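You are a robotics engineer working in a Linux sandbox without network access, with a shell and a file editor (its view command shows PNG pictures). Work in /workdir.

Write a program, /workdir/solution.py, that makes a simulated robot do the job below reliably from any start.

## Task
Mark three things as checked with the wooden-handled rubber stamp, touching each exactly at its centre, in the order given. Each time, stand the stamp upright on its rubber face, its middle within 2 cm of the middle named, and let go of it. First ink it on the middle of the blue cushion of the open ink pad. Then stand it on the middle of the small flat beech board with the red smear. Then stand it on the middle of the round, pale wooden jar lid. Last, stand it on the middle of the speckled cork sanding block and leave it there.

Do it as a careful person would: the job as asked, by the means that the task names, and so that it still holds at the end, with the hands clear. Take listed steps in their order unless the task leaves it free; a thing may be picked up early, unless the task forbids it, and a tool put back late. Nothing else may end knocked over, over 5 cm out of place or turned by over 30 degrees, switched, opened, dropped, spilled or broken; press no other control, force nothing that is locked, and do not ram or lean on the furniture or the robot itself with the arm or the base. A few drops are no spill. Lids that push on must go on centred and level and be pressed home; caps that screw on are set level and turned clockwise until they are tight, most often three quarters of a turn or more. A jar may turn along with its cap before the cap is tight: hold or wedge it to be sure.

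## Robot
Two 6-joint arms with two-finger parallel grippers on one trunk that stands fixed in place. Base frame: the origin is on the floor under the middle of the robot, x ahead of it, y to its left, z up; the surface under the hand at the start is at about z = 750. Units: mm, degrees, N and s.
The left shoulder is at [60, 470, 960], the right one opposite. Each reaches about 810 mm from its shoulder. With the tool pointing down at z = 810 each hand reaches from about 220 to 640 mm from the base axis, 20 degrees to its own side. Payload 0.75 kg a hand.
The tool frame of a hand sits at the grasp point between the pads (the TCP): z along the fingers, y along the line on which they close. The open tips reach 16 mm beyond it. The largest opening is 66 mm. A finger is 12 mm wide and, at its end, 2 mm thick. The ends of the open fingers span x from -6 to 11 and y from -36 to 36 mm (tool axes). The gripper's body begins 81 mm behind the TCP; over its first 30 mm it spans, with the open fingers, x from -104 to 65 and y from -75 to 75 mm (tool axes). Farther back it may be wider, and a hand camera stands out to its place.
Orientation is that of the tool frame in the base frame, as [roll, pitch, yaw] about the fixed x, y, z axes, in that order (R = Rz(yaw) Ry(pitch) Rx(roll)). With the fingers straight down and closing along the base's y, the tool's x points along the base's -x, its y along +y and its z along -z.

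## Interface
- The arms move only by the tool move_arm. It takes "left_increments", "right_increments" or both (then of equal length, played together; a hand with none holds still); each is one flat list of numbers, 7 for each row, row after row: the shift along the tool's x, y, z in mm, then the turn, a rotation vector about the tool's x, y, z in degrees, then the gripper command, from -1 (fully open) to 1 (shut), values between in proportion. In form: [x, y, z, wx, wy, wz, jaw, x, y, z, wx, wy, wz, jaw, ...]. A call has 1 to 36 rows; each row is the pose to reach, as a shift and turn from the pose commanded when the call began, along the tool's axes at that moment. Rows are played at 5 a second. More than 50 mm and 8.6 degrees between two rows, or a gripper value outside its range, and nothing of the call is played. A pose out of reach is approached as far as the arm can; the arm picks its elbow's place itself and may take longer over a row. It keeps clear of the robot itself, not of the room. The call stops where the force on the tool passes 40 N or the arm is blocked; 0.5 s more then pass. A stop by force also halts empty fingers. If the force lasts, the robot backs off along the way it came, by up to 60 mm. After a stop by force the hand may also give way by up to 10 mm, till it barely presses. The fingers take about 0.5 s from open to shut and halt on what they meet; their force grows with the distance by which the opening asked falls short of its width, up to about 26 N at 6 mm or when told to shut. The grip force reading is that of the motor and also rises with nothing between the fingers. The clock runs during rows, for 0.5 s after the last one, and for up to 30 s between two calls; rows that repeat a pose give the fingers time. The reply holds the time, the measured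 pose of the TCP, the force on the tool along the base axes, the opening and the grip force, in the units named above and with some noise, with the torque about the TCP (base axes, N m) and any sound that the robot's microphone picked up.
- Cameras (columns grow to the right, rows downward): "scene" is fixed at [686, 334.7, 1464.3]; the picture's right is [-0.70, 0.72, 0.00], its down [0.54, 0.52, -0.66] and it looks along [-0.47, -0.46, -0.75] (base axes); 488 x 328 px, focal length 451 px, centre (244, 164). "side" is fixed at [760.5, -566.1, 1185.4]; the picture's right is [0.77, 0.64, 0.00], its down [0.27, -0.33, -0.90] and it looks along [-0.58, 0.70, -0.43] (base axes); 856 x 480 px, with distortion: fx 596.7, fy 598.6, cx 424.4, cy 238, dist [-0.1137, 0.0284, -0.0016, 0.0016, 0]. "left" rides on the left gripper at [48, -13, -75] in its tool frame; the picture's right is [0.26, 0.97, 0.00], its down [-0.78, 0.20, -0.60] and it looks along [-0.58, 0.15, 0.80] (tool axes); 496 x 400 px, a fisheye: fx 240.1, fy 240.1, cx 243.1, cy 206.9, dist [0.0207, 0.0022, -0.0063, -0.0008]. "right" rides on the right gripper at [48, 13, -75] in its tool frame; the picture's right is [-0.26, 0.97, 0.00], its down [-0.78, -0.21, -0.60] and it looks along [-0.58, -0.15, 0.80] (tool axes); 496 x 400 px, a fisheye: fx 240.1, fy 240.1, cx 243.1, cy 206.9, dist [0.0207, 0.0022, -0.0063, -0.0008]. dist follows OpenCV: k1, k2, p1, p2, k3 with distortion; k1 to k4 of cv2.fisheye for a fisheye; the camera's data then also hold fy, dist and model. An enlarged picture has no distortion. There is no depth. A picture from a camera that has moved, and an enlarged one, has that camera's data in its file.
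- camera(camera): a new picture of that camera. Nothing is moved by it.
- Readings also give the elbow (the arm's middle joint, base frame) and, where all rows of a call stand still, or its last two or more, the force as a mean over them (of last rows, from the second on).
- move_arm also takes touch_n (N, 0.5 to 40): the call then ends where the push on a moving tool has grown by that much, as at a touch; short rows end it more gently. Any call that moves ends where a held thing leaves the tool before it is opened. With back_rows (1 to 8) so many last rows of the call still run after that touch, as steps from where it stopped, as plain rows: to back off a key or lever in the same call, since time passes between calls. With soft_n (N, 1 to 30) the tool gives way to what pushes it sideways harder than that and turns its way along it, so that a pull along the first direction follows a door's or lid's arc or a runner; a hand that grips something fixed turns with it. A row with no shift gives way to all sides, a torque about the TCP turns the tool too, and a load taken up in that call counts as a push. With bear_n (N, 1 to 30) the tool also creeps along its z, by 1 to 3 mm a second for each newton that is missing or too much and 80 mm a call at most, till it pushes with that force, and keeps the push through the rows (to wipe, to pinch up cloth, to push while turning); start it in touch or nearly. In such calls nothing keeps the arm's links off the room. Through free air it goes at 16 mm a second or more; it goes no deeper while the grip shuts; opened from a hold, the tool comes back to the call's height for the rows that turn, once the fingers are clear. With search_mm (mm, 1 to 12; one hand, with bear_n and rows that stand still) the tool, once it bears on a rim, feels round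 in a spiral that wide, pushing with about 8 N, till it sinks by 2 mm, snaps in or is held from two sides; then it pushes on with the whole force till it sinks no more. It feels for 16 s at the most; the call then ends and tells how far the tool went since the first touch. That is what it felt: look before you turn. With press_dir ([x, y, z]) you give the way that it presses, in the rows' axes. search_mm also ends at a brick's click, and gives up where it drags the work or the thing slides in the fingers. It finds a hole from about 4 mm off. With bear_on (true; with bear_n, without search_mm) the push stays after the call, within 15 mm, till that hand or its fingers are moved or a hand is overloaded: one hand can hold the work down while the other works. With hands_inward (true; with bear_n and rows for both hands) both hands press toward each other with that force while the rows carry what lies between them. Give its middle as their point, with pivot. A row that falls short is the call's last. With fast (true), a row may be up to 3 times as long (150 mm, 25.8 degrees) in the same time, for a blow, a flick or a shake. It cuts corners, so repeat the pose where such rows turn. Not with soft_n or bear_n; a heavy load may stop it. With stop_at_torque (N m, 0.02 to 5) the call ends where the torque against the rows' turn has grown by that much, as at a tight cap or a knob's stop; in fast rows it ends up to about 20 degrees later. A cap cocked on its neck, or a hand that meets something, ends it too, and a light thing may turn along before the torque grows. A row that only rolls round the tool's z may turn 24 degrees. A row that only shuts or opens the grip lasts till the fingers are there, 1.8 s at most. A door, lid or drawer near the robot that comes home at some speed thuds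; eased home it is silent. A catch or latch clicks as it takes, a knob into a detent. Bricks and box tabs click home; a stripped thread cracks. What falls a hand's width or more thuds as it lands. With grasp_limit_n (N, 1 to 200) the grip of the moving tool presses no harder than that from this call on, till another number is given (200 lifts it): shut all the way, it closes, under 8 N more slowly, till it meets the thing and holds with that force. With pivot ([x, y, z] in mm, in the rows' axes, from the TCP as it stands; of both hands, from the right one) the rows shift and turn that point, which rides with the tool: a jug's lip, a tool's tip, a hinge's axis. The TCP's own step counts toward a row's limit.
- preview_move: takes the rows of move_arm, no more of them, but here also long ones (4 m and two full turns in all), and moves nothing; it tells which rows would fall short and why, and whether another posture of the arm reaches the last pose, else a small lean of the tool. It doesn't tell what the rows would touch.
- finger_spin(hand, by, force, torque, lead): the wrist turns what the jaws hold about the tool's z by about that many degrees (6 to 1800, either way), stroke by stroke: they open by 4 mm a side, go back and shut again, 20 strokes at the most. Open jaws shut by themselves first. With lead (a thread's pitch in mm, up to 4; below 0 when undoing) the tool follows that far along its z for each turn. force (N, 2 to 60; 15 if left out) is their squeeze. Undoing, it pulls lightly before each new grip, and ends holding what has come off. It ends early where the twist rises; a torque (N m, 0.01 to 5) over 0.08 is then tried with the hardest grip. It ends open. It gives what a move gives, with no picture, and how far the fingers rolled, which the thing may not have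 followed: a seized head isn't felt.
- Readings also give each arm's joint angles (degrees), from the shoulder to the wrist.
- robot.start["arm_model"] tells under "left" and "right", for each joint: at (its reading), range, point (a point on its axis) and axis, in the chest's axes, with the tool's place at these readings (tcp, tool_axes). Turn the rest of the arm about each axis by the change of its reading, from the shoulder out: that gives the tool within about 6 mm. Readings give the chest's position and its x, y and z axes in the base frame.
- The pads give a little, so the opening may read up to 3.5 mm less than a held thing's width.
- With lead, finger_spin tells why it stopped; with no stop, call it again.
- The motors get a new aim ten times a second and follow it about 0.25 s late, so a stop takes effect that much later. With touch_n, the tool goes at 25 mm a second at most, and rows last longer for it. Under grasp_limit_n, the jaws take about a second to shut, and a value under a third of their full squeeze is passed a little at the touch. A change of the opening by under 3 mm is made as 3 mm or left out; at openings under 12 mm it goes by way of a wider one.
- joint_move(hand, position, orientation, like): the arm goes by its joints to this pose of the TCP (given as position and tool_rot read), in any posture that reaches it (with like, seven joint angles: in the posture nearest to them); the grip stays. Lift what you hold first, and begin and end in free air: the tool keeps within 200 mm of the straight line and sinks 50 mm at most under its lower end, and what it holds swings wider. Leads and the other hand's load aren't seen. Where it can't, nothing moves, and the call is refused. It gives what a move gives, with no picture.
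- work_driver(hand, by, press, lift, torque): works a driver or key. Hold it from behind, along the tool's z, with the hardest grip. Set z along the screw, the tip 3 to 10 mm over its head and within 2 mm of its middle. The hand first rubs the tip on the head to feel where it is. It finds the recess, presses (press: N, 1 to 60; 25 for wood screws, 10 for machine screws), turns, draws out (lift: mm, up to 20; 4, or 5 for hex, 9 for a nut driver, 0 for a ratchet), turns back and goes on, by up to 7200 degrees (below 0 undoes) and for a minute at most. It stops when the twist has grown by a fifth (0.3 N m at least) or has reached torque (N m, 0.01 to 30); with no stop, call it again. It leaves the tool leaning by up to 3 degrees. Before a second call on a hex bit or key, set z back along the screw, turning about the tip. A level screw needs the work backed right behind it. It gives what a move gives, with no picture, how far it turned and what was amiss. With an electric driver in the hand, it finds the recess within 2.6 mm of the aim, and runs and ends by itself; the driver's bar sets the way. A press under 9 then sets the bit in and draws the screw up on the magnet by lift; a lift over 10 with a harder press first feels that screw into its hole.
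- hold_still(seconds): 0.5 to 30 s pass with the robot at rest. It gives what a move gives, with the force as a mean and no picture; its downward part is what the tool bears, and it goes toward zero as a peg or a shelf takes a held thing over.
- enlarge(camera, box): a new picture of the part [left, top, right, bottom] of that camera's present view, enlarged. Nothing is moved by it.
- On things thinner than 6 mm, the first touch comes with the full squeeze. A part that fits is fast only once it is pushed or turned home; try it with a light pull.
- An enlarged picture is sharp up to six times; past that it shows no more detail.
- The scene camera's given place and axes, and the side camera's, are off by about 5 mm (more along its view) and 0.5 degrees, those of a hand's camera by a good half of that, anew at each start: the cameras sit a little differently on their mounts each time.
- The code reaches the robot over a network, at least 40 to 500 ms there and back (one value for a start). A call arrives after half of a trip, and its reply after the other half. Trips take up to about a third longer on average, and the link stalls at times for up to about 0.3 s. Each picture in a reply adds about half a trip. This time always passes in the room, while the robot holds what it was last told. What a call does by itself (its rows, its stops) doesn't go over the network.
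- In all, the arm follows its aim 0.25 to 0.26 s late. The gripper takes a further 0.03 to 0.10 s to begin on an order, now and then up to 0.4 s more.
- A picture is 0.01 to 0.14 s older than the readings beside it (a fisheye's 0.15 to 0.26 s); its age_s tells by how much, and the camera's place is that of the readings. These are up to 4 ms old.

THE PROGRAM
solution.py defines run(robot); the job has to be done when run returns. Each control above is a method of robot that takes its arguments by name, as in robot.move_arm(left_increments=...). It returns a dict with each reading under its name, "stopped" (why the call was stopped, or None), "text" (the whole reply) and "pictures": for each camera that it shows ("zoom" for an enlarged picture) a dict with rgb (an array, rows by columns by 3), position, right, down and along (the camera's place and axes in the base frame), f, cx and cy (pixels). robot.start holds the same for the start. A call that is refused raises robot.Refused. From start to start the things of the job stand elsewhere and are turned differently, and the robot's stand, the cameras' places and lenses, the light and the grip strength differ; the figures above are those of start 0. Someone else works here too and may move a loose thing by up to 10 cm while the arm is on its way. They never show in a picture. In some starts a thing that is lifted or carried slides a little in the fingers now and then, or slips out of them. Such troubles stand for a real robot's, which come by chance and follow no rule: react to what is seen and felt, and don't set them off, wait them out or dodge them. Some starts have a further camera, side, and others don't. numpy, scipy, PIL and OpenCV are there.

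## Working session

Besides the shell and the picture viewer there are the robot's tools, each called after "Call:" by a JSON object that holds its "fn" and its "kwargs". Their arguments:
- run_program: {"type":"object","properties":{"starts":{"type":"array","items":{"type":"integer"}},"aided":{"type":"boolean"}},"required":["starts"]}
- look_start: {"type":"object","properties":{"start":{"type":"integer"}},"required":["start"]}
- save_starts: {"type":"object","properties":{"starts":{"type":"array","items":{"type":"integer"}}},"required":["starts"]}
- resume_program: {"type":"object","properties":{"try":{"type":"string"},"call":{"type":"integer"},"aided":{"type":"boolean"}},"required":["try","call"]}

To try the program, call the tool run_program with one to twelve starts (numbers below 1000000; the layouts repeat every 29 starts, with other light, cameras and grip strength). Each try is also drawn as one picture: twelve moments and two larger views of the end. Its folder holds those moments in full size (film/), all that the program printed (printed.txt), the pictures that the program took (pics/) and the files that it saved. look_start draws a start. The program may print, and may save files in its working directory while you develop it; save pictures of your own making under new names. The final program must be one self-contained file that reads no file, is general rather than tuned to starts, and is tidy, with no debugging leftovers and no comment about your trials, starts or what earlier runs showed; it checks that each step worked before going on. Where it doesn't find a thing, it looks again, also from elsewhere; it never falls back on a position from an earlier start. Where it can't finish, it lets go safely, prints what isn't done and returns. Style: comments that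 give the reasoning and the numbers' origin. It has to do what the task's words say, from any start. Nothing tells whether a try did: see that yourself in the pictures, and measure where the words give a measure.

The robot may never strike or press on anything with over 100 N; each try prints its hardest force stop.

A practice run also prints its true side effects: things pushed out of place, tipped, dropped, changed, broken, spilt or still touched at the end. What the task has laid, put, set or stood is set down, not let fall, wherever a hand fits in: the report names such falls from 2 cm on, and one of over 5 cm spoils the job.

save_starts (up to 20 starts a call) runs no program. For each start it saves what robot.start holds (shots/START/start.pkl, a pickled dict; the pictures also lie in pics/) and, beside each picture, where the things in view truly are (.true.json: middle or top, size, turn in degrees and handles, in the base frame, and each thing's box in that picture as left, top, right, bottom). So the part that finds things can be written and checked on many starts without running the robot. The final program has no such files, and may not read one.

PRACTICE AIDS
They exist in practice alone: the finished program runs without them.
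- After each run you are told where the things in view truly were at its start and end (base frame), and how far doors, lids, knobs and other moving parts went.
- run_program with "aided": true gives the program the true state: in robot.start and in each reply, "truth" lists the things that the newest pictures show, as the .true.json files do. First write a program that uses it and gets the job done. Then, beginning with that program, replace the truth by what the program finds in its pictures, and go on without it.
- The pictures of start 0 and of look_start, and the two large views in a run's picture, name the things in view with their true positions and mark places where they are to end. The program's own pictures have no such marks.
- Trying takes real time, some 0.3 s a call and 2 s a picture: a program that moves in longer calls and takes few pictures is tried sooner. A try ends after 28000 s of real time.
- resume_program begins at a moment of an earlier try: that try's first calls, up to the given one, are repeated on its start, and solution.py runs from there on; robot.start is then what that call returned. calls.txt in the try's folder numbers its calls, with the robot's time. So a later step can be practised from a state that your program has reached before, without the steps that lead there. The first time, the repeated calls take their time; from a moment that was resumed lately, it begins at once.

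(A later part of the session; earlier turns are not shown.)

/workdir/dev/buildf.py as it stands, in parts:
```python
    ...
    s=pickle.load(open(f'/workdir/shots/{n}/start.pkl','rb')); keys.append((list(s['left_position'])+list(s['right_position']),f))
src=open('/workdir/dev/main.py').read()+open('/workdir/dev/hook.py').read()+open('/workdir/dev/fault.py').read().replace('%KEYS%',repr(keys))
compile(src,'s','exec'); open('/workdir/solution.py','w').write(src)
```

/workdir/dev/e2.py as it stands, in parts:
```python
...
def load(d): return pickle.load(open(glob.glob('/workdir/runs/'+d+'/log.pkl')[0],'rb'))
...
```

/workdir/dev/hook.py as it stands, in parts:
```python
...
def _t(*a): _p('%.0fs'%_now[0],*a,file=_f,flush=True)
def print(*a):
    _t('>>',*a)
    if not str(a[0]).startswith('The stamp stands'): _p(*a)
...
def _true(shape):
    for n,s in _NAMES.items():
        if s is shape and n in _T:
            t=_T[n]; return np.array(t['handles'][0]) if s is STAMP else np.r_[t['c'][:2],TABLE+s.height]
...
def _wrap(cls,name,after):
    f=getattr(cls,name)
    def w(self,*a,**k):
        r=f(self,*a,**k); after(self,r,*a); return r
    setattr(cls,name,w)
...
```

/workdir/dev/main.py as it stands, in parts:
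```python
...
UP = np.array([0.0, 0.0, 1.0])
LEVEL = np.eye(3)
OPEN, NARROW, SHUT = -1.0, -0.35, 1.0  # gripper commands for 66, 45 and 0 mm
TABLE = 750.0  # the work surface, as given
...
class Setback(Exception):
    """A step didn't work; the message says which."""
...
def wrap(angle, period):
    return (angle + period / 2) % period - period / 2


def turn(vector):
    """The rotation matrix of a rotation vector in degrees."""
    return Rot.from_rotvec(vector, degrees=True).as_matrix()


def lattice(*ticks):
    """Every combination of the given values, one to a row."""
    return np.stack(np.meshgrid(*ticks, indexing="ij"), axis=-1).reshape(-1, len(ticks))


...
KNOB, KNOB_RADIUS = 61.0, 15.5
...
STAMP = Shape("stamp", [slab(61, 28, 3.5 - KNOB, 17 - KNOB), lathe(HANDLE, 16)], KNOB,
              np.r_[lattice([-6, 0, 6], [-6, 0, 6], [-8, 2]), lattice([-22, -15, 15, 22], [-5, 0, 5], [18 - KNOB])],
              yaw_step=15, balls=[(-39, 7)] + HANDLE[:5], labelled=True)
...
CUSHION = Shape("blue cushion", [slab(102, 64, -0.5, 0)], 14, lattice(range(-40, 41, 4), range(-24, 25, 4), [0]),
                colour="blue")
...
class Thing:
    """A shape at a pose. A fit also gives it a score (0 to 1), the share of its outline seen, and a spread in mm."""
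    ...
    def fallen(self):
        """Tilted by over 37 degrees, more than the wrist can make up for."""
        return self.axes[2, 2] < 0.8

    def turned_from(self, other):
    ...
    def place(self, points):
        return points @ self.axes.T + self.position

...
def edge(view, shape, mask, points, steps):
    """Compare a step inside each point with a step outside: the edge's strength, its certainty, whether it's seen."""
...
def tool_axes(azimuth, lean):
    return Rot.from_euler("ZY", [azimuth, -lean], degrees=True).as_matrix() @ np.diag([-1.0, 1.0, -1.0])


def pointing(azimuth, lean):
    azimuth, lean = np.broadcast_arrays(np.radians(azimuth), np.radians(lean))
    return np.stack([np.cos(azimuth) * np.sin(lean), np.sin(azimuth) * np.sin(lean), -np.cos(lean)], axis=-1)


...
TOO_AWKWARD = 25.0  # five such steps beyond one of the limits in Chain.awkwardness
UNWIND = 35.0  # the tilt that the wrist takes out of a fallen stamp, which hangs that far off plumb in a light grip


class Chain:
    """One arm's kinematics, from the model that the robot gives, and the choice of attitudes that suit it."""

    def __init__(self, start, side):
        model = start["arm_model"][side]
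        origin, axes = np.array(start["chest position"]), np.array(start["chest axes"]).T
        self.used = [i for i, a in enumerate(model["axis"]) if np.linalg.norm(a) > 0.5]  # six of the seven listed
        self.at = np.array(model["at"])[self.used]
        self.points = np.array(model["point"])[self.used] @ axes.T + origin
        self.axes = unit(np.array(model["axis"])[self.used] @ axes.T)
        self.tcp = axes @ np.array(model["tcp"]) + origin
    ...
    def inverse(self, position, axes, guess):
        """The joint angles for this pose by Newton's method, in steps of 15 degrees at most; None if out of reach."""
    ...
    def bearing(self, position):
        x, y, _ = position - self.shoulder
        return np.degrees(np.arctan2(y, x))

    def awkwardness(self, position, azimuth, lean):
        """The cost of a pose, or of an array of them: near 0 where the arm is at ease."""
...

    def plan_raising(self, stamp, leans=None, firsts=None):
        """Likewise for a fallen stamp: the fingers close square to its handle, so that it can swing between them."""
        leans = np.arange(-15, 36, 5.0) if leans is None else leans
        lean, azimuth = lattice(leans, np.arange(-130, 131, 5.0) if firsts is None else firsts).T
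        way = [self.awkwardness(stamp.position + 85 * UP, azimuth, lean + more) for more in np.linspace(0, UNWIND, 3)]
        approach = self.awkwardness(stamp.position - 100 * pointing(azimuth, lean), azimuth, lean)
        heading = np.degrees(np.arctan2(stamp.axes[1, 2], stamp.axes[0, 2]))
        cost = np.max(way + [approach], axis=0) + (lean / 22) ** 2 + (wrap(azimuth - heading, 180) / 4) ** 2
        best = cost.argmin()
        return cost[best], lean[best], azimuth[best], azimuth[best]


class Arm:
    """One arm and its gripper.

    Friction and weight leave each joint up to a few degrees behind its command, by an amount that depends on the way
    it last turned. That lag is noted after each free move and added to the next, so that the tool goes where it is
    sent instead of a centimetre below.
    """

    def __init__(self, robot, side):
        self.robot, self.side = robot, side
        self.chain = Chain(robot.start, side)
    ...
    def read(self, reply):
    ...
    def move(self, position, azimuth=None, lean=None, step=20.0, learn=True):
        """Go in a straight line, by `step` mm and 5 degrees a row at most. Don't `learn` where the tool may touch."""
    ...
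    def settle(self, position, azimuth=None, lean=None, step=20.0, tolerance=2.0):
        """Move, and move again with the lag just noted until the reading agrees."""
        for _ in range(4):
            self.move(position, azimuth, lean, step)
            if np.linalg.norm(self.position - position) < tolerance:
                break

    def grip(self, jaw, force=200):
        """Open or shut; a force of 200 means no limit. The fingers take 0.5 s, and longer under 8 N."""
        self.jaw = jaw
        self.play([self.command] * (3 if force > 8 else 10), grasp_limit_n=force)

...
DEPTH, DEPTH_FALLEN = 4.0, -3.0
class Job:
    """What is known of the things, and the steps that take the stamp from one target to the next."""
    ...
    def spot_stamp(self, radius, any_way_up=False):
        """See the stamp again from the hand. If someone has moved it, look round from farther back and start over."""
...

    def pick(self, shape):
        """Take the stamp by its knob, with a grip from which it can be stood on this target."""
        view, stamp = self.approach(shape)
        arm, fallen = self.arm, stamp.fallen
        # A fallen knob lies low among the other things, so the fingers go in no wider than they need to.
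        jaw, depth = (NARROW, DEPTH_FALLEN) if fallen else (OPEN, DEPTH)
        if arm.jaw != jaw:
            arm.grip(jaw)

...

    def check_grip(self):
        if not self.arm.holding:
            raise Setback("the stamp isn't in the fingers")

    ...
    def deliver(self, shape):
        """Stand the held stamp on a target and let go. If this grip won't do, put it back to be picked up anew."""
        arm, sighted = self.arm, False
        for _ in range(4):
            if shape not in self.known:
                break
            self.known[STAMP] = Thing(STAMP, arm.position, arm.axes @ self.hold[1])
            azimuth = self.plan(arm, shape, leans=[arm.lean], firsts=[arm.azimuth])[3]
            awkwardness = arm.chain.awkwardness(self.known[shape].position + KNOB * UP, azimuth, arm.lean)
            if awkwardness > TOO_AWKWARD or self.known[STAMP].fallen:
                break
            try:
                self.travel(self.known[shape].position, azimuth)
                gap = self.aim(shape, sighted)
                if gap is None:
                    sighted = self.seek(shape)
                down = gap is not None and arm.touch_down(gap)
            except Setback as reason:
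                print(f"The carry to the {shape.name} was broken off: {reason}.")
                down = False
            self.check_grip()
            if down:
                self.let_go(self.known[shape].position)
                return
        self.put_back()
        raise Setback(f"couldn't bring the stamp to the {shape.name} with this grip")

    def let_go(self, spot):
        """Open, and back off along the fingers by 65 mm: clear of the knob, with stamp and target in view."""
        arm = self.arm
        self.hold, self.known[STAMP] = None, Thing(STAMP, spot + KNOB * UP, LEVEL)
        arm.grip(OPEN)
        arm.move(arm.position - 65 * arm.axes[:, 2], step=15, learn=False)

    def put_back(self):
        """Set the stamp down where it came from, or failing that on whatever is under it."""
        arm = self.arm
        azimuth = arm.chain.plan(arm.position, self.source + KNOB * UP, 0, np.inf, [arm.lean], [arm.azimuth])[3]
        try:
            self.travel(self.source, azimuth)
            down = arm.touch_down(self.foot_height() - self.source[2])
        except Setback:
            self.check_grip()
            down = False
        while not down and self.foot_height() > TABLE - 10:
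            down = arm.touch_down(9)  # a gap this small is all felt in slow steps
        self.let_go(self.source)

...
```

View /workdir/dev/v.png

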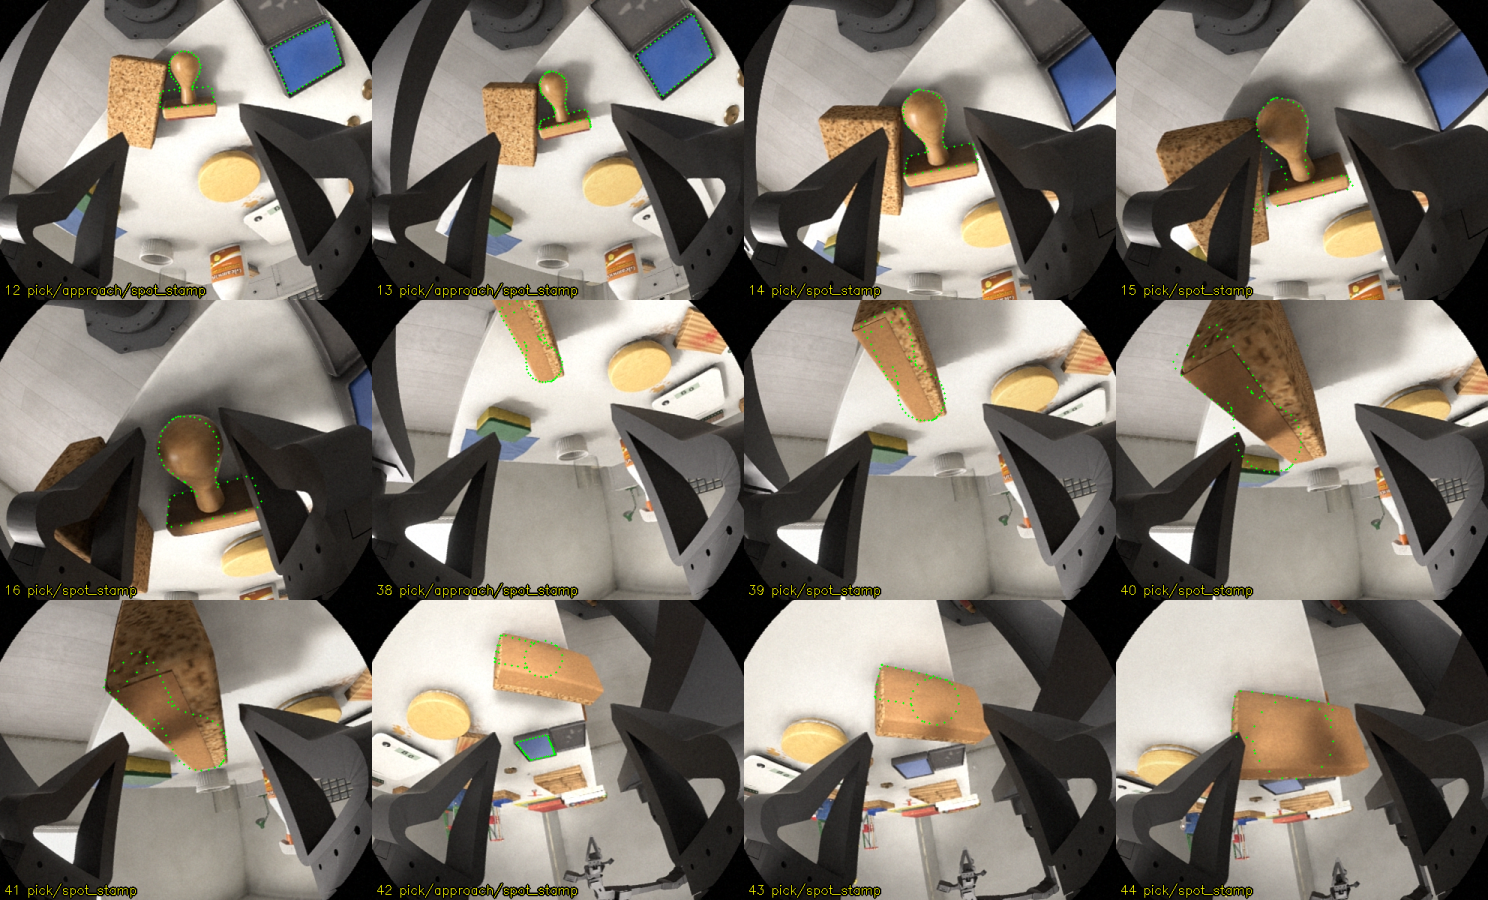

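```bash
cd /workdir/dev && python3 - <<'E'
from e2 import *
st=pickle.load(open('../shots/0/start.pkl','rb'))
for s in ('left','right'):
    m=st['arm_model'][s]; print(s,m['range'],m['at'])
c=Chain(st,'right'); print(c.span,c.hand,c.shoulder,c.used)
# joint angles and awkwardness over azimuth x lean at typical places
for p in ([400,0,850],[330,-100,850],[500,-80,850]):
    p=np.array(p,float); b=c.bearing(p); print('place',p,'bearing %.0f'%b)
    for da in (-135,-90,-45,0,45,90):
        row=[]
        for lean in (-60,-45,-30,-15,0,15,30,45,60):
            j=np.array(st['right_joint angles'])[c.used]
            for s in np.linspace(0,1,12):
                if j is not None: j=c.inverse(c.tcp+(p-c.tcp)*s,tool_axes((b+da)*s,lean*s),j)
            row.append('   --        ' if j is None else '%4.0f,%4.0f|%3.0f'%(j[3],j[4],min(999,c.awkwardness(p,b+da,lean))))
        print('%4d'%da,' '.join(row))
E
```

```text
left [[-175.0, 175.0], [-104.0, 70.0], [0.0, 0.0], [2.0, 178.0], [-175.0, 175.0], [-105.0, 126.0], [-175.0, 175.0]] [53.55, 24.97, 0.0, 64.71, 0.13, 91.22, 53.41]
right [[-175.0, 175.0], [-104.0, 70.0], [0.0, 0.0], [2.0, 178.0], [-175.0, 175.0], [-105.0, 126.0], [-175.0, 175.0]] [43.63, 19.97, 0.0, 80.54, 0.0, 80.32, 43.55]
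605.816078001759 199.72002904145586 [  59.7 -469.8  959.9] [0, 1, 3, 4, 5, 6]
place [400.   0. 850.] bearing 54
-135   82,  49|  2   57,  45|  2   31,  51|  2   13,  64|  3    0,  84| 29    --            --            --            --        
 -90   58, 103|398   44,  95|190   30,  89| 82   15,  86| 38    0,  84| 27  -15,  86| 38  -29,  89| 82  -44,  95|191  -58, 103|399
 -45    --            --            --            --            0,  84| 26  -12,  64|  1  -31,  51|  0  -57,  45|  0  -82,  49|  1
   0    --            --            --            --           -0,  84| 26   -0,  56|  0   -0,  30|  0   -0,   5| 24 -180,  20| 58
  45    --            --            --            --           -0,  84| 30   12,  64|  5   31,  51|  4   57,  45|  4   82,  49|  5
  90    --            --          -30,  89|123  -15,  86| 79   -0,  84| 68   15,  86| 79   29,  89|123   44,  95|232   58, 103|440
place [ 330. -100.  850.] bearing 54
-135   92,  52|  4   71,  41|  2   41,  39|  2   16,  47|  2    0,  61|  2  -10,  77|  2  -18,  93|  3  -25, 110|  5  -36, 127|102
 -90   54,  86|  1   44,  77|  1   32,  69|  1   17,  63|  1    0,  61|  1  -17,  63|  1  -32,  69|  1  -44,  77|  1  -54,  86|  5
 -45   36, 127| 99   25, 110|  3   18,  93|  0   10,  77|  0    0,  61|  0  -16,  47|  0  -41,  39|  0  -71,  41|  0  -92,  52|  3
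   0    --            0, 130|243    0, 104|  2    0,  82|  0   -0,  61|  0   -0,  39|  0   -0,  16|  7 -180,   8| 74 -180,  35| 54
  45  -36, 127|103  -25, 110|  7  -18,  93|  4  -10,  77|  4   -0,  61|  4   16,  47|  4   41,  39|  4   71,  41|  4   92,  52|  6
  90  -54,  86| 41  -44,  77| 41  -32,  69| 41  -17,  63| 42   -0,  61| 42   17,  63| 42   32,  69| 42   44,  77| 42   54,  86| 42
place [500. -80. 850.] bearing 42
-135   81,  49|  4   56,  46|  4   31,  52|  4   12,  66|  6    0,  88|132    --            --            --            --        
 -90    --           44, 101|404   30,  93|236   15,  89|153    0,  88|129  -15,  89|153  -30,  93|236  -44, 100|404    --        
 -45    --            --            --            --            0,  88|128  -12,  66|  2  -30,  52|  0  -56,  46|  0  -81,  49|  1
   0    --            --            --            --           -0,  88|128   -0,  57|  0   -0,  31|  0   -0,   6| 22 -180,  19| 59
  45    --            --            --            --           -0,  88|129   12,  66|  2   30,  52|  1   56,  46|  1   81,  49|  1
  90    --            --            --          -15,  89|180   -0,  88|156   15,  89|180   30,  93|263   44, 100|431    --        
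```

```bash
cd /workdir && cp dev/main.py dev/main_v5.py && python3 - <<'E'
s=open('dev/main.py').read()
def rep(a,b):
    global s
    assert a in s,a
    s=s.replace(a,b,1)
def between(a,b,new):
    global s
    i=s.index(a); j=s.index(b,i)
    s=s[:i]+new+s[j:]
rep("OPEN, NARROW, SHUT = -1.0, -0.35, 1.0  # gripper commands for 66, 45 and 0 mm","OPEN, NARROW, SHUT = -1.0, -0.45, 1.0  # gripper commands for 66, 48 and 0 mm")
between("UNWIND = 35.0","\n\nclass Chain","")
between("    def plan_raising(","\n\nclass Arm:",'''    def plan_raising(self, stamp, leans=None, firsts=None):
        """Likewise to stand a fallen stamp up: the fingers close square to its handle, so that it turns in them."""
        leans = np.arange(-25, 26, 5.0) if leans is None else leans  # more would bring the gripper's body too low
        lean, azimuth = lattice(leans, np.arange(-130, 131, 5.0) if firsts is None else firsts).T
        way = [self.awkwardness(knob, azimuth, lean) for knob in stamp.rising([0, 0.5, 1])]
        approach = self.awkwardness(stamp.position - 100 * pointing(azimuth, lean), azimuth, lean)
        heading = np.degrees(np.arctan2(stamp.axes[1, 2], stamp.axes[0, 2]))
        cost = np.max(way + [approach], axis=0) + (lean / 22) ** 2 + (wrap(azimuth - heading, 180) / 4) ** 2
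        best = cost.argmin()
        return cost[best], lean[best], azimuth[best], azimuth[best]
''')
rep('''        """Tilted by over 37 degrees, more than the wrist can make up for."""
        return self.axes[2, 2] < 0.8
''','''        """Tilted by over 25 degrees, from where the stamp won't settle on its face by itself."""
        return self.axes[2, 2] < 0.9

    def rising(self, shares):
        """Where the origin goes, at these shares of the way, if the thing is tipped upright about its lowest edge."""
        corners = self.place(self.shape.parts[0][0])
        hinge = corners[corners[:, 2].argsort()[:2]].mean(axis=0)
        spin = Rot.align_vectors(UP, self.axes[:, 2])[0].as_rotvec(degrees=True)
        return hinge + turn(np.outer(shares, spin)) @ (self.position - hinge)
''')
between("    def pick(self, shape):","    def check_grip(",'''    def enclose(self, view, stamp):
        """Bring the open fingers round the knob. Gives the last view and the stamp as seen in it."""
        arm, fallen = self.arm, stamp.fallen
        # A fallen knob lies low among the other things, so the fingers go in no wider than they need to.
        jaw, depth = (NARROW, DEPTH_FALLEN) if fallen else (OPEN, DEPTH)
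        if arm.jaw != jaw:
            arm.grip(jaw)

        def shift(distance):
            return stamp.position - view.tcp - view.tool @ [0, arm.midline, distance]

        # Look again at 50 mm, with the tips still clear of the knob, and again round it. Shutting 3.5 mm off centre
        # only nudges the stamp into the middle.
        for distance in (50, -depth, -depth):
            if np.linalg.norm(shift(distance)) > 3.5:
                if fallen and distance < 50:  # a finger may land on something: go slowly and don't insist
                    arm.move(arm.position + shift(distance), step=5, learn=False)
                else:
                    arm.settle(arm.position + shift(distance), step=12)
                view, stamp = self.spot_stamp(15)
        if np.linalg.norm(shift(-depth)) > 12:  # the width of a finger
            raise Setback("the fingers don't get round the knob")
        return view, stamp

    def stand_up(self, stamp):
        """Tip a fallen stamp back onto its face, without taking it off what it lies on.

        Under a 1 N grip the knob turns between the pads, so it can be led round the edge that the base lies on. The
        path ends 4 mm low and a little past upright, to keep that edge down and from slipping.
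        """
        arm = self.arm
        shares = np.linspace(0, 1.05, 6)[1:]
        path = arm.position - stamp.position + stamp.rising(shares) - np.outer(shares, 4 * UP)
        self.known[STAMP] = Thing(STAMP, stamp.rising([1])[0], LEVEL)
        arm.grip(SHUT, force=1)
        for position in path:
            arm.move(position, step=5, learn=False)
        self.back_off()

    def pick(self, shape):
        """Take the stamp by its knob, with a grip from which it can be stood on this target."""
        view, stamp = self.approach(shape)
        if stamp.fallen:
            self.stand_up(self.enclose(view, stamp)[1])
            view, stamp = self.approach(shape)
            if stamp.fallen:
                raise Setback("the stamp didn't stay on its face")
        arm = self.arm
        view, stamp = self.enclose(view, stamp)
        x, _, z = (stamp.position - view.tcp) @ view.tool
        self.source = stamp.foot
        self.hold = self.grasp = np.array([x, arm.midline, z]), view.tool.T @ stamp.axes
        arm.grip(SHUT)
        self.check_grip()

''')
rep('''            awkwardness = arm.chain.awkwardness(self.known[shape].position + KNOB * UP, azimuth, arm.lean)
            if awkwardness > TOO_AWKWARD or self.known[STAMP].fallen:
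''','''            if arm.chain.awkwardness(self.known[shape].position + KNOB * UP, azimuth, arm.lean) > TOO_AWKWARD:
''')
between("    def let_go(self","    def put_back(",'''    def back_off(self):
        """Open, and back off along the fingers by 65 mm: clear of the knob, with stamp and target in view."""
        arm = self.arm
        arm.grip(OPEN)
        arm.move(arm.position - 65 * arm.axes[:, 2], step=15, learn=False)

    def let_go(self, spot):
        self.hold, self.known[STAMP] = None, Thing(STAMP, spot + KNOB * UP, LEVEL)
        self.back_off()

''')
open('dev/main.py','w').write(s)
E
cat > dev/buildr.py <<'E'
"""usage: buildr.py START x y  -> solution.py that resumes with a lost stamp near x,y and does the cushion only"""
import sys,pickle,json
n,x,y=map(int,sys.argv[1:4])
st=pickle.load(open(f'/workdir/shots/{n}/start.pkl','rb'))
tail='''
_run3=run
_wrap(Job,'stand_up',lambda s,r,*a:print('STOOD UP, true tilt',_T['rubber stamp'].get('tilt'),_T['rubber stamp']['c']))
_wrap(Arm,'move',lambda s,r,p,*a:s.jaw==SHUT and _t('  move',np.round(p),s.position-p,s.width,_T['rubber stamp'].get('tilt'),_true(STAMP)-s.position))
def run(robot):
    robot.start.setdefault('arm_model',%r)
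    robot.start['pictures']=%r
    _ji=Job.__init__; _js=Job.stamp
    def init(s,r):
        _ji(s,r); s.lost=np.array([%d.,%d,862]); s.source=np.array([340.,-90,750])
    Job.__init__=init
    Job.stamp=lambda s,shape: shape is CUSHION and _js(s,shape)
    _run3(robot)
''' % (json.loads(json.dumps(st['arm_model'],default=lambda o:o.tolist())),{k:0 for k in st['pictures']},x,y)
src=open('/workdir/dev/main.py').read()+open('/workdir/dev/hook.py').read()+tail
compile(src,'s','exec'); open('/workdir/solution.py','w').write(src)
E
python3 dev/buildr.py 0 370 -40; awk '$2>=40 && $2<=47' runs/020_start0/calls.txt | head -8;  awk '$2>=58 && $2<=65' runs/019_start7/calls.txt | head -8; awk '$2>=120 && $2<=128' runs/019_start2/calls.txt | head; grep "after drop" runs/020_start7/trace.txt runs/01[78]_*/trace.txt | cut -c1-200
```

```text
31 40.9 s move_arm
32 42.5 s move_arm
33 43.9 s move_arm
34 45.5 s move_arm
35 45.6 s camera
36 45.9 s enlarge
37 46.5 s enlarge
38 46.7 s enlarge
49 59.6 s move_arm
50 61.3 s move_arm
51 62.9 s move_arm
52 64.1 s move_arm
53 64.2 s camera
54 64.5 s enlarge
77 121.9 s move_arm
78 123.7 s move_arm
79 125.4 s move_arm
80 127.7 s move_arm
runs/020_start7/trace.txt:63s after drop [385.4  75.1 837.9] 0.0 {'name': 'rubber stamp', 'centre': [410.0, 75.0, 773.0], 'size': [62.0, 32.0, 78.0], 'yaw': -106.0, 'tilt': 77, 'foot_top_z': [749.0, 7
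runs/017_start0/trace.txt:38s after drop [400.2  30.4 861.7] 0.0 {'name': 'rubber stamp', 'centre': [350.0, -57.0, 766.0], 'size': [62.0, 32.0, 78.0], 'yaw': -54.0, 'tilt': 89, 'foot_top_z': [749.0, 7
runs/017_start0/trace.txt:41s >> after drop [350.0, -57.0, 766.0] [[332.0, -69.0, 766.0]] tilt 89 yaw -54.0
runs/017_start2/trace.txt:117s after drop [530.5 -71.3 854.7] 0.0 {'name': 'rubber stamp', 'centre': [552.0, -64.0, 783.0], 'size': [62.0, 32.0, 78.0], 'yaw': -167.0, 'tilt': 56, 'foot_top_z': [748.0,
runs/017_start2/trace.txt:121s >> after drop [552.0, -64.0, 783.0] [[556.0, -81.0, 795.0]] tilt 56 yaw -167.0
runs/017_start5/trace.txt:122s after drop [496.  -14.3 851.8] 0.0 {'name': 'rubber stamp', 'centre': [525.0, 13.0, 801.0], 'size': [62.0, 32.0, 78.0], 'yaw': -120.0, 'tilt': 0, 'foot_top_z': [762.0, 8
runs/017_start5/trace.txt:188s after drop [ 457.9 -119.8  860.3] 0.0 {'name': 'rubber stamp', 'centre': [502.0, -111.0, 814.0], 'size': [62.0, 32.0, 78.0], 'yaw': -152.0, 'tilt': 0, 'foot_top_z': [775
runs/017_start7/trace.txt:61s after drop [387.5  73.9 839.2] 0.0 {'name': 'rubber stamp', 'centre': [407.0, 108.0, 766.0], 'size': [62.0, 32.0, 78.0], 'yaw': -100.0, 'tilt': 89, 'foot_top_z': [749.0, 
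runs/017_start7/trace.txt:64s >> after drop [407.0, 108.0, 766.0] [[428.0, 105.0, 766.0]] tilt 89 yaw -100.0
runs/017_start8/trace.txt:102s after drop [ 488.3 -147.4  853.9] 29.7 {'name': 'rubber stamp', 'centre': [488.0, -154.0, 816.0], 'size': [62.0, 32.0, 78.0], 'yaw': -18.0, 'tilt': 9, 'foot_top_z': [775
runs/017_start8/trace.txt:132s after drop [ 445.  -163.1  858.8] 0.0 {'name': 'rubber stamp', 'centre': [482.0, -153.0, 814.0], 'size': [62.0, 32.0, 78.0], 'yaw': -24.0, 'tilt': 0, 'foot_top_z': [775.
runs/017_start9/trace.txt:40s after drop [360.4 156.3 840.8] 0.0 {'name': 'rubber stamp', 'centre': [351.0, 43.0, 772.0], 'size': [62.0, 32.0, 78.0], 'yaw': 97.0, 'tilt': 108, 'foot_top_z': [731.0, 81
runs/017_start9/trace.txt:45s >> after drop [351.0, 43.0, 772.0] [[353.0, 22.0, 766.0]] tilt 108 yaw 97.0
runs/018_start0/trace.txt:40s after drop [397.4  34.1 857.9] 0.0 {'name': 'rubber stamp', 'centre': [401.0, -9.0, 796.0], 'size': [62.0, 32.0, 78.0], 'yaw': -104.0, 'tilt': 19, 'foot_top_z': [749.0, 8
runs/018_start2/trace.txt:121s after drop [533.8 -70.  853.4] 0.0 {'name': 'rubber stamp', 'centre': [434.0, -38.0, 768.0], 'size': [62.0, 32.0, 78.0], 'yaw': -107.0, 'tilt': 97, 'foot_top_z': [742.0,
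runs/018_start7/trace.txt:60s after drop [388.1  73.1 840.9] 0.0 {'name': 'rubber stamp', 'centre': [342.0, 139.0, 804.0], 'size': [62.0, 32.0, 78.0], 'yaw': -95.0, 'tilt': 5, 'foot_top_z': [764.0, 84
runs/018_start9/trace.txt:42s after drop [358.1 155.2 842.2] 0.0 {'name': 'rubber stamp', 'centre': [379.0, 12.0, 772.0], 'size': [62.0, 32.0, 78.0], 'yaw': 108.0, 'tilt': 108, 'foot_top_z': [731.0, 8
```

```bash
cd /workdir && python3 - <<'E'
s=open('dev/main.py').read()
s=s.replace("path ends 4 mm low and a little past upright","path ends a little low and past upright").replace("np.outer(shares, 4 * UP)","np.outer(shares, 2 * UP)")
open('dev/main.py','w').write(s)
E
python3 dev/buildr.py 0 370 -40
```

```text
(no output)
```

Call:
{"fn": "resume_program", "kwargs": {"try": "020_start0", "call": 34, "aided": true}}

```text
start 0: the program ran to its end; ended at 406 s after 289 calls; force stops 0; side effects: stamp tipped; stamp was dropped, not set down; picture: runs/022_start0/film.png
truly, at the start (base frame, mm): rubber stamp middle [396.0, -32.0, 789.0], turned -90.0 degrees; ink pad top [390.0, 80.0, 764.0], turned 82.0 degrees; beech base board middle [511.0, 16.0, 756.0], turned -138.0 degrees; lid middle [480.0, -110.0, 763.0], turned -90.0 degrees; sanding block middle [315.0, -116.0, 765.0], turned -66.0 degrees; ink pad middle [354.0, 85.0, 758.0], turned 82.0 degrees; sponge middle [370.0, -350.0, 766.0]; kitchen scale tare button middle [624.0, -125.0, 769.0], slid to -0.0 (shut 0.0, open 2.0); large brass pulley middle [510.0, 190.0, 756.0], turned -82.0 degrees; large brass pulley middle [555.0, 130.0, 756.0], turned -104.0 degrees; long steel bolt middle [482.0, 260.0, 753.0], turned 50.0 degrees; windmill sails middle [679.0, 180.0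, 959.0], turned to -0.0 degrees (shut 0.0, open 360.0); spray bottle trigger middle [740.0, -233.0, 975.0], turned to -0.0 degrees (shut 0.0, open 20.0); green five-hole strip middle [605.0, 80.0, 750.0], turned -102.0 degrees; oil dish middle [590.0, -400.0, 773.0], turned -90.0 degrees; spray bottle middle [740.0, -270.0, 885.0], turned -90.0 degrees
truly, at the end (base frame, mm): rubber stamp middle [527.0, -184.0, 766.0], turned 135.0 degrees; ink pad top [390.0, 84.0, 764.0], turned 84.0 degrees; beech base board middle [512.0, 16.0, 756.0], turned -139.0 degrees; lid middle [481.0, -105.0, 763.0], turned -90.0 degrees; sanding block middle [298.0, -128.0, 765.0], turned -52.0 degrees; sponge middle [370.0, -350.0, 766.0]; wooden sorting tray middle [400.0, 430.0, 763.0], turned -90.0 degrees; cleaning cloth middle [403.0, -504.0, 751.0], its own corners [[304.0, -411.0, 751.0], [308.0, -598.0, 751.0], [496.0, -595.0, 751.0], [492.0, -408.0, 751.0]], 100% lying open; green five-hole strip middle [424.0, 519.0, 754.0], turned -82.0 degrees; red five-hole strip middle [452.0, 520.0, 754.0], turned -96.0 degrees; long steel bolt middle [482.0, 260.0, 753.0], turned 50.0 degrees; pick-up magnet middle [550.0, 490.0, 764.0], turned -90.0 degrees; oil dish middle [590.0, -400.0, 773.0], turned -90.0 degrees; large brass pulley middle [510.0, 190.0, 756.0], turned -82.0 degrees; green triangular bracket middle [455.0, 618.0, 756.0], turned -55.0 degrees; ink pad middle [354.0, 88.0, 758.0], turned 84.0 degrees
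truly, parts that move: kitchen scale tare button slides from 0 (shut) to 2 (open) mm: -0 at the start, -0 to -0 on the way, -0 at the end; windmill sails turns from 0 (shut) to 360 (open) degrees: -0 at the start, -0 to -0 on the way, -0 at the end; spray bottle trigger turns from 0 (shut) to 20 (open) degrees: -0 at the start, -0 to -0 on the way, -0 at the end; winding key turns from 0 (shut) to 360 (open) degrees: 0 at the start, 0 to 0 on the way, 0 at the end; brake lever turns from 0 (shut) to 30 (open) degrees: -0 at the start, -0 to -0 on the way, -0 at the end; hoist crank turns from 0 (shut) to 1800 (open) degrees: -0 at the start, -0 to -0 on the way, -0 at the end; hoist lead screw turns from 0 (shut) to 360 (open) degrees: -0 at the start, -0 to -0 on the way, -0 at the end
TRUTH MOVED sanding block [ 302. -126.  765.] [ 298. -128.  765.]
STOOD UP, true tilt 108 [397. -42. 772.]
Setback at the blue cushion: the stamp isn't where it was.
Setback at the blue cushion: the right arm's move ended early (stopped in row 7 (right hand): the held thing left the tool; the commanded pose is now the measured one).
Setback at the blue cushion: the stamp isn't where it was.
TRUTH MOVED lid [ 480. -110.  763.] [ 481. -105.  763.]
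Setback at the blue cushion: the right arm's move ended early (stopped in row 9 (right hand): the held thing left the tool; the commanded pose is now the measured one).
Setback at the blue cushion: the stamp isn't where it was.
Setback at the blue cushion: the stamp isn't where it was.
Setback at the blue cushion: the stamp isn't where it was.
Setback at the blue cushion: the stamp isn't where it was.
Not done: standing the stamp on the blue cushion, the beech board, the jar lid, the cork block.
seen/true lag [1.1 4.  2.6 1.4 1.6 1.9]
```

```bash
cd /workdir && grep -vE "^(left|right|chest)|locate (blue|beech|jar|cork)|close_up|NOT FOUND (blue|stamp|tumbled)" runs/022_start0/trace.txt | cut -c1-170 | head -50; python3 dev/buildr.py 7 400 80
```

```text
47s VIEW 0 sight/find/scan ('left', array([391.7, 143.5, 958.3]), -44, 0, 65.5)
55s VIEW 7 sight/find/scan ('right', array([ 387.8, -133.4,  973.8]), 46, 0, 66.1)
55s     locate stamp [ 345.  -103.8  811. ] tilt 0 yaw 73 score 0.52 seen 1.00 spread 1.0 cam [-0.1  0.   0.7] err [ 4.  -6.8 45. ]
55s     tumbled stamp [342.1 -96.4 773.5] tilt 106 yaw -119 score 0.73 seen 1.00 spread 0.7 cam [ 0.4  0.2 -0.3] err [1.1 0.6 7.5]
62s   settle [ 330. -109.  872.] [-0.  -0.4 -0.9]
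62s VIEW 12 pick/approach/spot_stamp ('right', array([ 329.8, -109.1,  871.1]), 45, 10, 66.1)
62s     tumbled stamp [338.1 -93.9 769.4] tilt 109 yaw 40 score 0.90 seen 1.00 spread 0.8 cam [-0.1  0.1 -1. ] err [-2.9  3.1  3.4]
67s   grip -0.45 48.1 true tilt 108
70s   settle [ 332. -100.  820.] [ 0.4  0.4 -0.1]
70s VIEW 13 pick/enclose/spot_stamp ('right', array([332.5, -99.3, 819.8]), 45, 10, 48.1)
70s     locate stamp [336.8 -94.4 768.1] tilt 111 yaw 39 score 0.83 seen 1.00 spread 0.9 cam [-0.   0.  -0.7] err [-4.2  2.6  2.1]
73s >> TRUTH MOVED sanding block [ 302. -126.  765.] [ 298. -128.  765.]
73s VIEW 14 pick/enclose/spot_stamp ('right', array([337. , -95.4, 771. ]), 45, 10, 48.1)
73s     locate stamp [339.7 -91.5 766. ] tilt 111 yaw 40 score 0.89 seen 1.00 spread 1.1 cam [ 0.   0.  -0.1] err [-3.3  3.5  1. ]
74s VIEW 15 pick/enclose/spot_stamp ('right', array([338.9, -92.7, 768.5]), 45, 10, 48.1)
74s     locate stamp [340.2 -91.  765.9] tilt 112 yaw 39 score 0.91 seen 1.00 spread 1.0 cam [-0.   0.  -0.1] err [-2.8  4.   0.9]
82s   grip 1.0 38.6 true tilt 108
84s   move [345. -87. 793.] [ 0.3  0.3 -3.4] 31.0 91 [  3.   -5.1 -10. ]
86s   move [357. -75. 813.] [-2.2  0.2 -2.9] 31.0 67 [ 2.8 -3.9 -9.2]
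88s   move [375. -59. 824.] [-1.7  0.1 -2.8] 31.0 47 [ 2.8 -4.3 -8.2]
90s   move [394. -41. 824.] [-1.8  0.4 -2.9] 31.0 46 [ 3.5 -3.8 -8.6]
92s   move [412. -24. 814.] [-1.6  0.5 -2.4] 31.0 64 [ 2.3 -4.8 -8.8]
94s   grip -1.0 65.8 true tilt 108
96s >> STOOD UP, true tilt 108 [397. -42. 772.]
104s   settle [398.   6. 911.] [4.  0.7 0.7]
104s VIEW 16 pick/approach/spot_stamp ('left', array([401.8,   7.1, 911.6]), -70, 20, 65.5)
107s VIEW 17 approach/spot_stamp/scan ('left', array([393.2,  25.4, 954.3]), -70, 20, 65.5)
107s     locate stamp [678.9 127.7 811. ] tilt 0 yaw 2 score 0.51 seen 1.00 spread 1.6 cam [-0.2  0.5 -0.3] err [297.9 183.7  45. ]
107s     locate stamp [ 298.6 -108.9  811. ] tilt 0 yaw 132 score 0.50 seen 1.00 spread 1.0 cam [-0.3 -0.5  0.1] err [-82.4 -52.9  45. ]
107s     locate stamp [ 298.6 -108.5  811. ] tilt 0 yaw 133 score 0.49 seen 1.00 spread 1.0 cam [-0.2 -0.4  0.1] err [-82.4 -52.5  45. ]
107s >> Setback at the blue cushion: the stamp isn't where it was.
115s VIEW 24 sight/find/scan ('left', array([390.8, 147.3, 973.3]), -44, 0, 65.5)
124s VIEW 31 sight/find/scan ('right', array([ 387.9, -128.7,  969.6]), 46, 0, 65.8)
124s     locate stamp [397.3 -40.8 811. ] tilt 0 yaw 53 score 0.48 seen 0.85 spread 0.9 cam [-0.8 -0.7  0. ] err [16.3 15.2 45. ]
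124s     tumbled stamp [419.9 -19.8 785.8] tilt 111 yaw -134 score 0.81 seen 0.79 spread 0.9 cam [ 0.3 -0.   0.1] err [38.9 36.2 19.8]
130s   settle [402. -38. 882.] [ 1.9 -0.6  0.2]
130s VIEW 36 pick/approach/spot_stamp ('right', array([403.5, -38.7, 882.6]), 45, 15, 65.8)
130s     tumbled stamp [378.5 -53.9 774. ] tilt 107 yaw 42 score 0.92 seen 1.00 spread 0.7 cam [-0.2  0.3  1.3] err [-2.5  2.1  8. ]
134s   grip -0.45 47.8 true tilt 108
138s   settle [369. -62. 820.] [-0.4 -0.4 -0.2]
138s VIEW 37 pick/enclose/spot_stamp ('right', array([368.6, -62.8, 820.1]), 45, 15, 47.8)
138s     locate stamp [378.4 -51.2 769.2] tilt 111 yaw 40 score 0.88 seen 1.00 spread 0.8 cam [0.1 0.1 2.5] err [-2.6  4.8  3.2]
142s VIEW 38 pick/enclose/spot_stamp ('right', array([379.3, -54.2, 769.5]), 45, 15, 48.1)
142s     locate stamp [376.8 -52.3 769.7] tilt 110 yaw 40 score 0.86 seen 1.00 spread 1.0 cam [ 0.  -0.   2.4] err [-4.2  3.7  3.7]
146s   grip 1.0 29.9 true tilt 109
148s   move [386. -48. 794.] [-0.1 -1.4 -3.9] 29.9 84 [ 4.6 -3.3 -2.9]
150s   move [398. -36. 813.] [ 1.8 -2.5 -0.8] 29.9 54 [ 5.9 -2.4 -2.8]
152s   move [415. -20. 823.] [ 1.5 -1.9 -2. ] 29.3 9 [ 6.  -1.4 -2. ]
154s STOP time_s: 154.0
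154s >> Setback at the blue cushion: the right arm's move ended early (stopped in row 7 (right hand): the held thing left the tool; the commanded pose is now the measured
```

Call:
{"fn": "resume_program", "kwargs": {"try": "019_start7", "call": 52, "aided": true}}

```text
start 7: the program ran to its end; ended at 318 s after 205 calls; force stops 0; side effects: stamp tipped; picture: runs/023_start7/film.png
truly, at the start (base frame, mm): rubber stamp middle [332.0, -15.0, 789.0], turned -90.0 degrees; ink pad top [321.0, 152.0, 764.0], turned 86.0 degrees; beech base board middle [425.0, 25.0, 756.0], turned -103.0 degrees; lid middle [430.0, -110.0, 763.0], turned -90.0 degrees; sanding block middle [280.0, -153.0, 765.0], turned 145.0 degrees; ink pad middle [285.0, 155.0, 758.0], turned 86.0 degrees; large brass pulley middle [460.0, 190.0, 756.0], turned -82.0 degrees; long steel bolt middle [432.0, 260.0, 753.0], turned 50.0 degrees; sponge middle [320.0, -350.0, 766.0]; spray bottle trigger middle [690.0, -233.0, 975.0], turned to -0.0 degrees (shut 0.0, open 20.0); large brass pulley middle [505.0, 130.0, 756.0], turned -104.0 degrees; windmill sails middle [629.0, 180.0, 959.0], turned to -0.0 degrees (shut 0.0, open 360.0); kitchen scale tare button middle [574.0, -125.0, 769.0], slid to -0.0 (shut 0.0, open 2.0); oil dish middle [540.0, -400.0, 773.0], turned -90.0 degrees; green five-hole strip middle [555.0, 80.0, 750.0], turned -102.0 degrees; spray bottle middle [690.0, -270.0, 885.0], turned -90.0 degrees
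truly, at the end (base frame, mm): rubber stamp middle [427.0, 95.0, 766.0], turned -112.0 degrees; ink pad top [320.0, 152.0, 764.0], turned 85.0 degrees; beech base board middle [419.0, 14.0, 756.0], turned -101.0 degrees; lid middle [430.0, -110.0, 763.0], turned -90.0 degrees; sanding block middle [280.0, -153.0, 765.0], turned 145.0 degrees; sponge middle [320.0, -350.0, 766.0]; wooden sorting tray middle [350.0, 430.0, 763.0], turned -90.0 degrees; long steel bolt middle [288.0, 455.0, 757.0], turned -70.0 degrees; cleaning cloth middle [353.0, -504.0, 751.0], its own corners [[254.0, -410.0, 751.0], [258.0, -598.0, 751.0], [446.0, -595.0, 751.0], [442.0, -408.0, 751.0]], 100% lying open; green five-hole strip middle [374.0, 519.0, 754.0], turned -82.0 degrees; red five-hole strip middle [402.0, 520.0, 754.0], turned -96.0 degrees; long steel bolt middle [432.0, 260.0, 753.0], turned 50.0 degrees; square brass nut middle [292.0, 545.0, 755.0], turned -80.0 degrees; oil dish middle [540.0, -400.0, 773.0], turned -90.0 degrees; pick-up magnet middle [500.0, 490.0, 764.0], turned -90.0 degrees; large brass pulley middle [460.0, 190.0, 756.0], turned -82.0 degrees
truly, parts that move: spray bottle trigger turns from 0 (shut) to 20 (open) degrees: -0 at the start, -0 to -0 on the way, -0 at the end; windmill sails turns from 0 (shut) to 360 (open) degrees: -0 at the start, -0 to -0 on the way, -0 at the end; kitchen scale tare button slides from 0 (shut) to 2 (open) mm: -0 at the start, -0 to -0 on the way, -0 at the end; winding key turns from 0 (shut) to 360 (open) degrees: 0 at the start, 0 to 0 on the way, 0 at the end; brake lever turns from 0 (shut) to 30 (open) degrees: -0 at the start, -0 to -0 on the way, -0 at the end
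Setback at the blue cushion: the fingers don't get round the knob.
Setback at the blue cushion: the fingers don't get round the knob.
Setback at the blue cushion: the fingers don't get round the knob.
TRUTH MOVED beech base board [425.  26. 756.] [422.  14. 756.]
STOOD UP, true tilt 89 [417.  87. 766.]
Setback at the blue cushion: the stamp isn't where it was.
Setback at the blue cushion: the left arm's move ended early (stopped in row 5 (left hand): the held thing left the tool; the commanded pose is now the measured one).
Setback at the blue cushion: the left arm's move ended early (stopped in row 5 (left hand): the held thing left the tool; the commanded pose is now the measured one).
Setback at the blue cushion: the stamp isn't where it was.
Setback at the blue cushion: the fingers don't get round the knob.
TRUTH MOVED beech base board [421.  10. 756.] [419.  14. 756.]
Not done: standing the stamp on the blue cushion, the beech board, the jar lid, the cork block.
seen/true lag [0.4 2.7 1.4 0.7 0.9 0.6]
```

```bash
cd /workdir && grep -vE "^(left|right|chest)|locate (blue|beech|jar|cork)|close_up|NOT FOUND (blue|stamp|tumbled)" runs/023_start7/trace.txt | cut -c1-170 | head -50
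```

```text
65s VIEW 0 sight/find/scan ('left', array([390.3, 147.3, 957. ]), -44, 0, 65.8)
75s VIEW 6 sight/find/scan ('right', array([ 390. , -136.3,  974.9]), 46, 0, 66.0)
75s     locate stamp [ 263.6 -125.3  811. ] tilt 0 yaw 144 score 0.48 seen 1.00 spread 1.3 cam [ 0.2 -0.3 -0. ] err [-175.4 -219.3   45. ]
84s VIEW 12 sight/find/scan ('left', array([358.4,  32.6, 964. ]), -56, 10, 65.8)
84s     locate stamp [ 265.6 -142.2  811. ] tilt 0 yaw 145 score 0.54 seen 0.79 spread 1.2 cam [-0.1  0.8  0.1] err [-173.4 -236.2   45. ]
84s     locate stamp [ 266.1 -142.   811. ] tilt 0 yaw 145 score 0.55 seen 0.78 spread 1.3 cam [-0.1  0.7  0.1] err [-172.9 -236.    45. ]
93s VIEW 19 sight/find/scan None
93s VIEW 25 sight/find/scan None
93s     tumbled stamp [443.8  95.2 763.2] tilt 87 yaw 82 score 0.83 seen 1.00 spread 1.0 cam [0.1 0.  0.9] err [ 4.8  1.2 -2.8]
103s   settle [435.  97. 863.] [-0.9  5.   0.8]
103s VIEW 29 pick/approach/spot_stamp ('left', array([434.3, 101.7, 863.6]), -10, 5, 65.8)
103s     locate stamp [436.1  85.6 763.9] tilt 89 yaw 82 score 0.49 seen 1.00 spread 0.5 cam [ 0.1 -0.1 -0.2] err [-2.9 -8.4 -2.1]
107s   grip -0.45 47.8 true tilt 89
109s   settle [432.  86. 814.] [ 0.7 -0.9  1.2]
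109s VIEW 30 pick/enclose/spot_stamp ('left', array([432.7,  85. , 814.9]), -10, 5, 47.8)
109s     locate stamp [431.9  87.7 767.7] tilt 86 yaw 168 score 0.52 seen 0.83 spread 1.0 cam [-0.1  0.2 -1.1] err [-7.1 -6.3  1.7]
112s VIEW 31 pick/enclose/spot_stamp ('left', array([434.4,  84.2, 779.7]), -10, 5, 47.0)
112s     locate stamp [436.7  90.4 765.5] tilt 86 yaw 82 score 0.75 seen 0.92 spread 0.5 cam [-0.1  0.  -0.6] err [-2.3 -3.6 -0.5]
113s VIEW 32 pick/enclose/spot_stamp ('left', array([436.3,  83.4, 779.6]), -10, 5, 47.6)
113s     locate stamp [436.5  90.4 765.3] tilt 88 yaw 82 score 0.73 seen 0.94 spread 0.5 cam [-0.  -0.1 -0.5] err [-2.5 -3.6 -0.7]
113s >> Setback at the blue cushion: the fingers don't get round the knob.
116s   settle [428.  92. 865.] [ 2.1 -1.8  3.8]
116s VIEW 33 pick/approach/spot_stamp ('left', array([430. ,  90.1, 868.8]), -10, 5, 47.8)
116s     locate stamp [435.5  85.5 764.9] tilt 89 yaw 82 score 0.49 seen 1.00 spread 0.5 cam [ 0.  -0.1 -0.4] err [-3.5 -8.5 -1.1]
120s   settle [431.  86. 815.] [-1.2  1.1 -0.6]
120s VIEW 34 pick/enclose/spot_stamp ('left', array([429.6,  87.4, 814.5]), -10, 5, 47.8)
120s     locate stamp [432.1  88.2 768. ] tilt 86 yaw 167 score 0.52 seen 0.76 spread 1.0 cam [-0.1  0.3 -1.2] err [-6.9 -5.8  2. ]
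122s VIEW 35 pick/enclose/spot_stamp ('left', array([433.2,  85.8, 779.5]), -10, 5, 47.2)
122s     locate stamp [437.4  90.8 765. ] tilt 85 yaw 81 score 0.64 seen 0.93 spread 0.5 cam [-0.1  0.  -0.5] err [-1.6 -3.2 -1. ]
124s VIEW 36 pick/enclose/spot_stamp ('left', array([434.1,  85.7, 779.4]), -10, 5, 47.5)
124s     locate stamp [437.2  90.6 765.1] tilt 86 yaw 82 score 0.75 seen 0.94 spread 0.5 cam [-0.2 -0.  -0.5] err [-1.8 -3.4 -0.9]
124s >> Setback at the blue cushion: the fingers don't get round the knob.
127s   settle [429.  92. 865.] [-2.9  2.8 -2.2]
127s VIEW 37 pick/approach/spot_stamp ('left', array([425.7,  95. , 862.5]), -10, 5, 47.8)
127s     locate stamp [436.1  85.6 765. ] tilt 87 yaw 81 score 0.48 seen 1.00 spread 0.5 cam [ 0.1 -0.1 -0.4] err [-2.9 -8.4 -1. ]
134s   settle [432.  86. 815.] [-0.4 -0.3 -0.6]
134s VIEW 38 pick/enclose/spot_stamp ('left', array([432. ,  85.4, 814.7]), -10, 5, 47.8)
134s     locate stamp [436.1  88.7 765.2] tilt 88 yaw 82 score 0.52 seen 1.00 spread 0.4 cam [ 0.  -0.  -0.5] err [-2.9 -5.3 -0.8]
137s VIEW 39 pick/enclose/spot_stamp ('left', array([438.4,  84.8, 779.8]), -10, 5, 47.4)
137s     locate stamp [436.1  90.5 765.4] tilt 89 yaw 82 score 0.71 seen 0.94 spread 0.5 cam [ 0.  -0.1 -0.6] err [-2.9 -3.5 -0.6]
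139s VIEW 40 pick/enclose/spot_stamp ('left', array([438.6,  84.9, 779.7]), -10, 5, 47.5)
139s     locate stamp [436.3  90.3 765.4] tilt 89 yaw 82 score 0.67 seen 0.94 spread 0.5 cam [ 0.   0.  -0.6] err [-2.7 -3.7 -0.6]
139s >> Setback at the blue cushion: the fingers don't get round the knob.
142s   settle [428.  92. 865.] [1.1 1.4 1.3]
142s VIEW 41 pick/approach/spot_stamp ('left', array([428.8,  93.2, 866.3]), -10, 5, 47.8)
142s     locate stamp [435.8  85.7 765.3] tilt 88 yaw 82 score 0.48 seen 1.00 spread 0.5 cam [ 0.   0.  -0.5] err [-3.2 -8.3 -0.7]
148s   settle [431.  86. 816.] [ 1.2 -1.1  1.4]
148s VIEW 42 pick/enclose/spot_stamp ('left', array([432.7,  85.3, 817. ]), -10, 5, 47.8)
148s     locate stamp [431.6  87.6 768.5] tilt 84 yaw 168 score 0.51 seen 0.83 spread 1.0 cam [-0.1  0.2 -1.3] err [-7.4 -6.4  2.5]
151s VIEW 43 pick/enclose/spot_stamp ('left', array([432.3,  85.1, 779.9]), -10, 5, 47.5)
```

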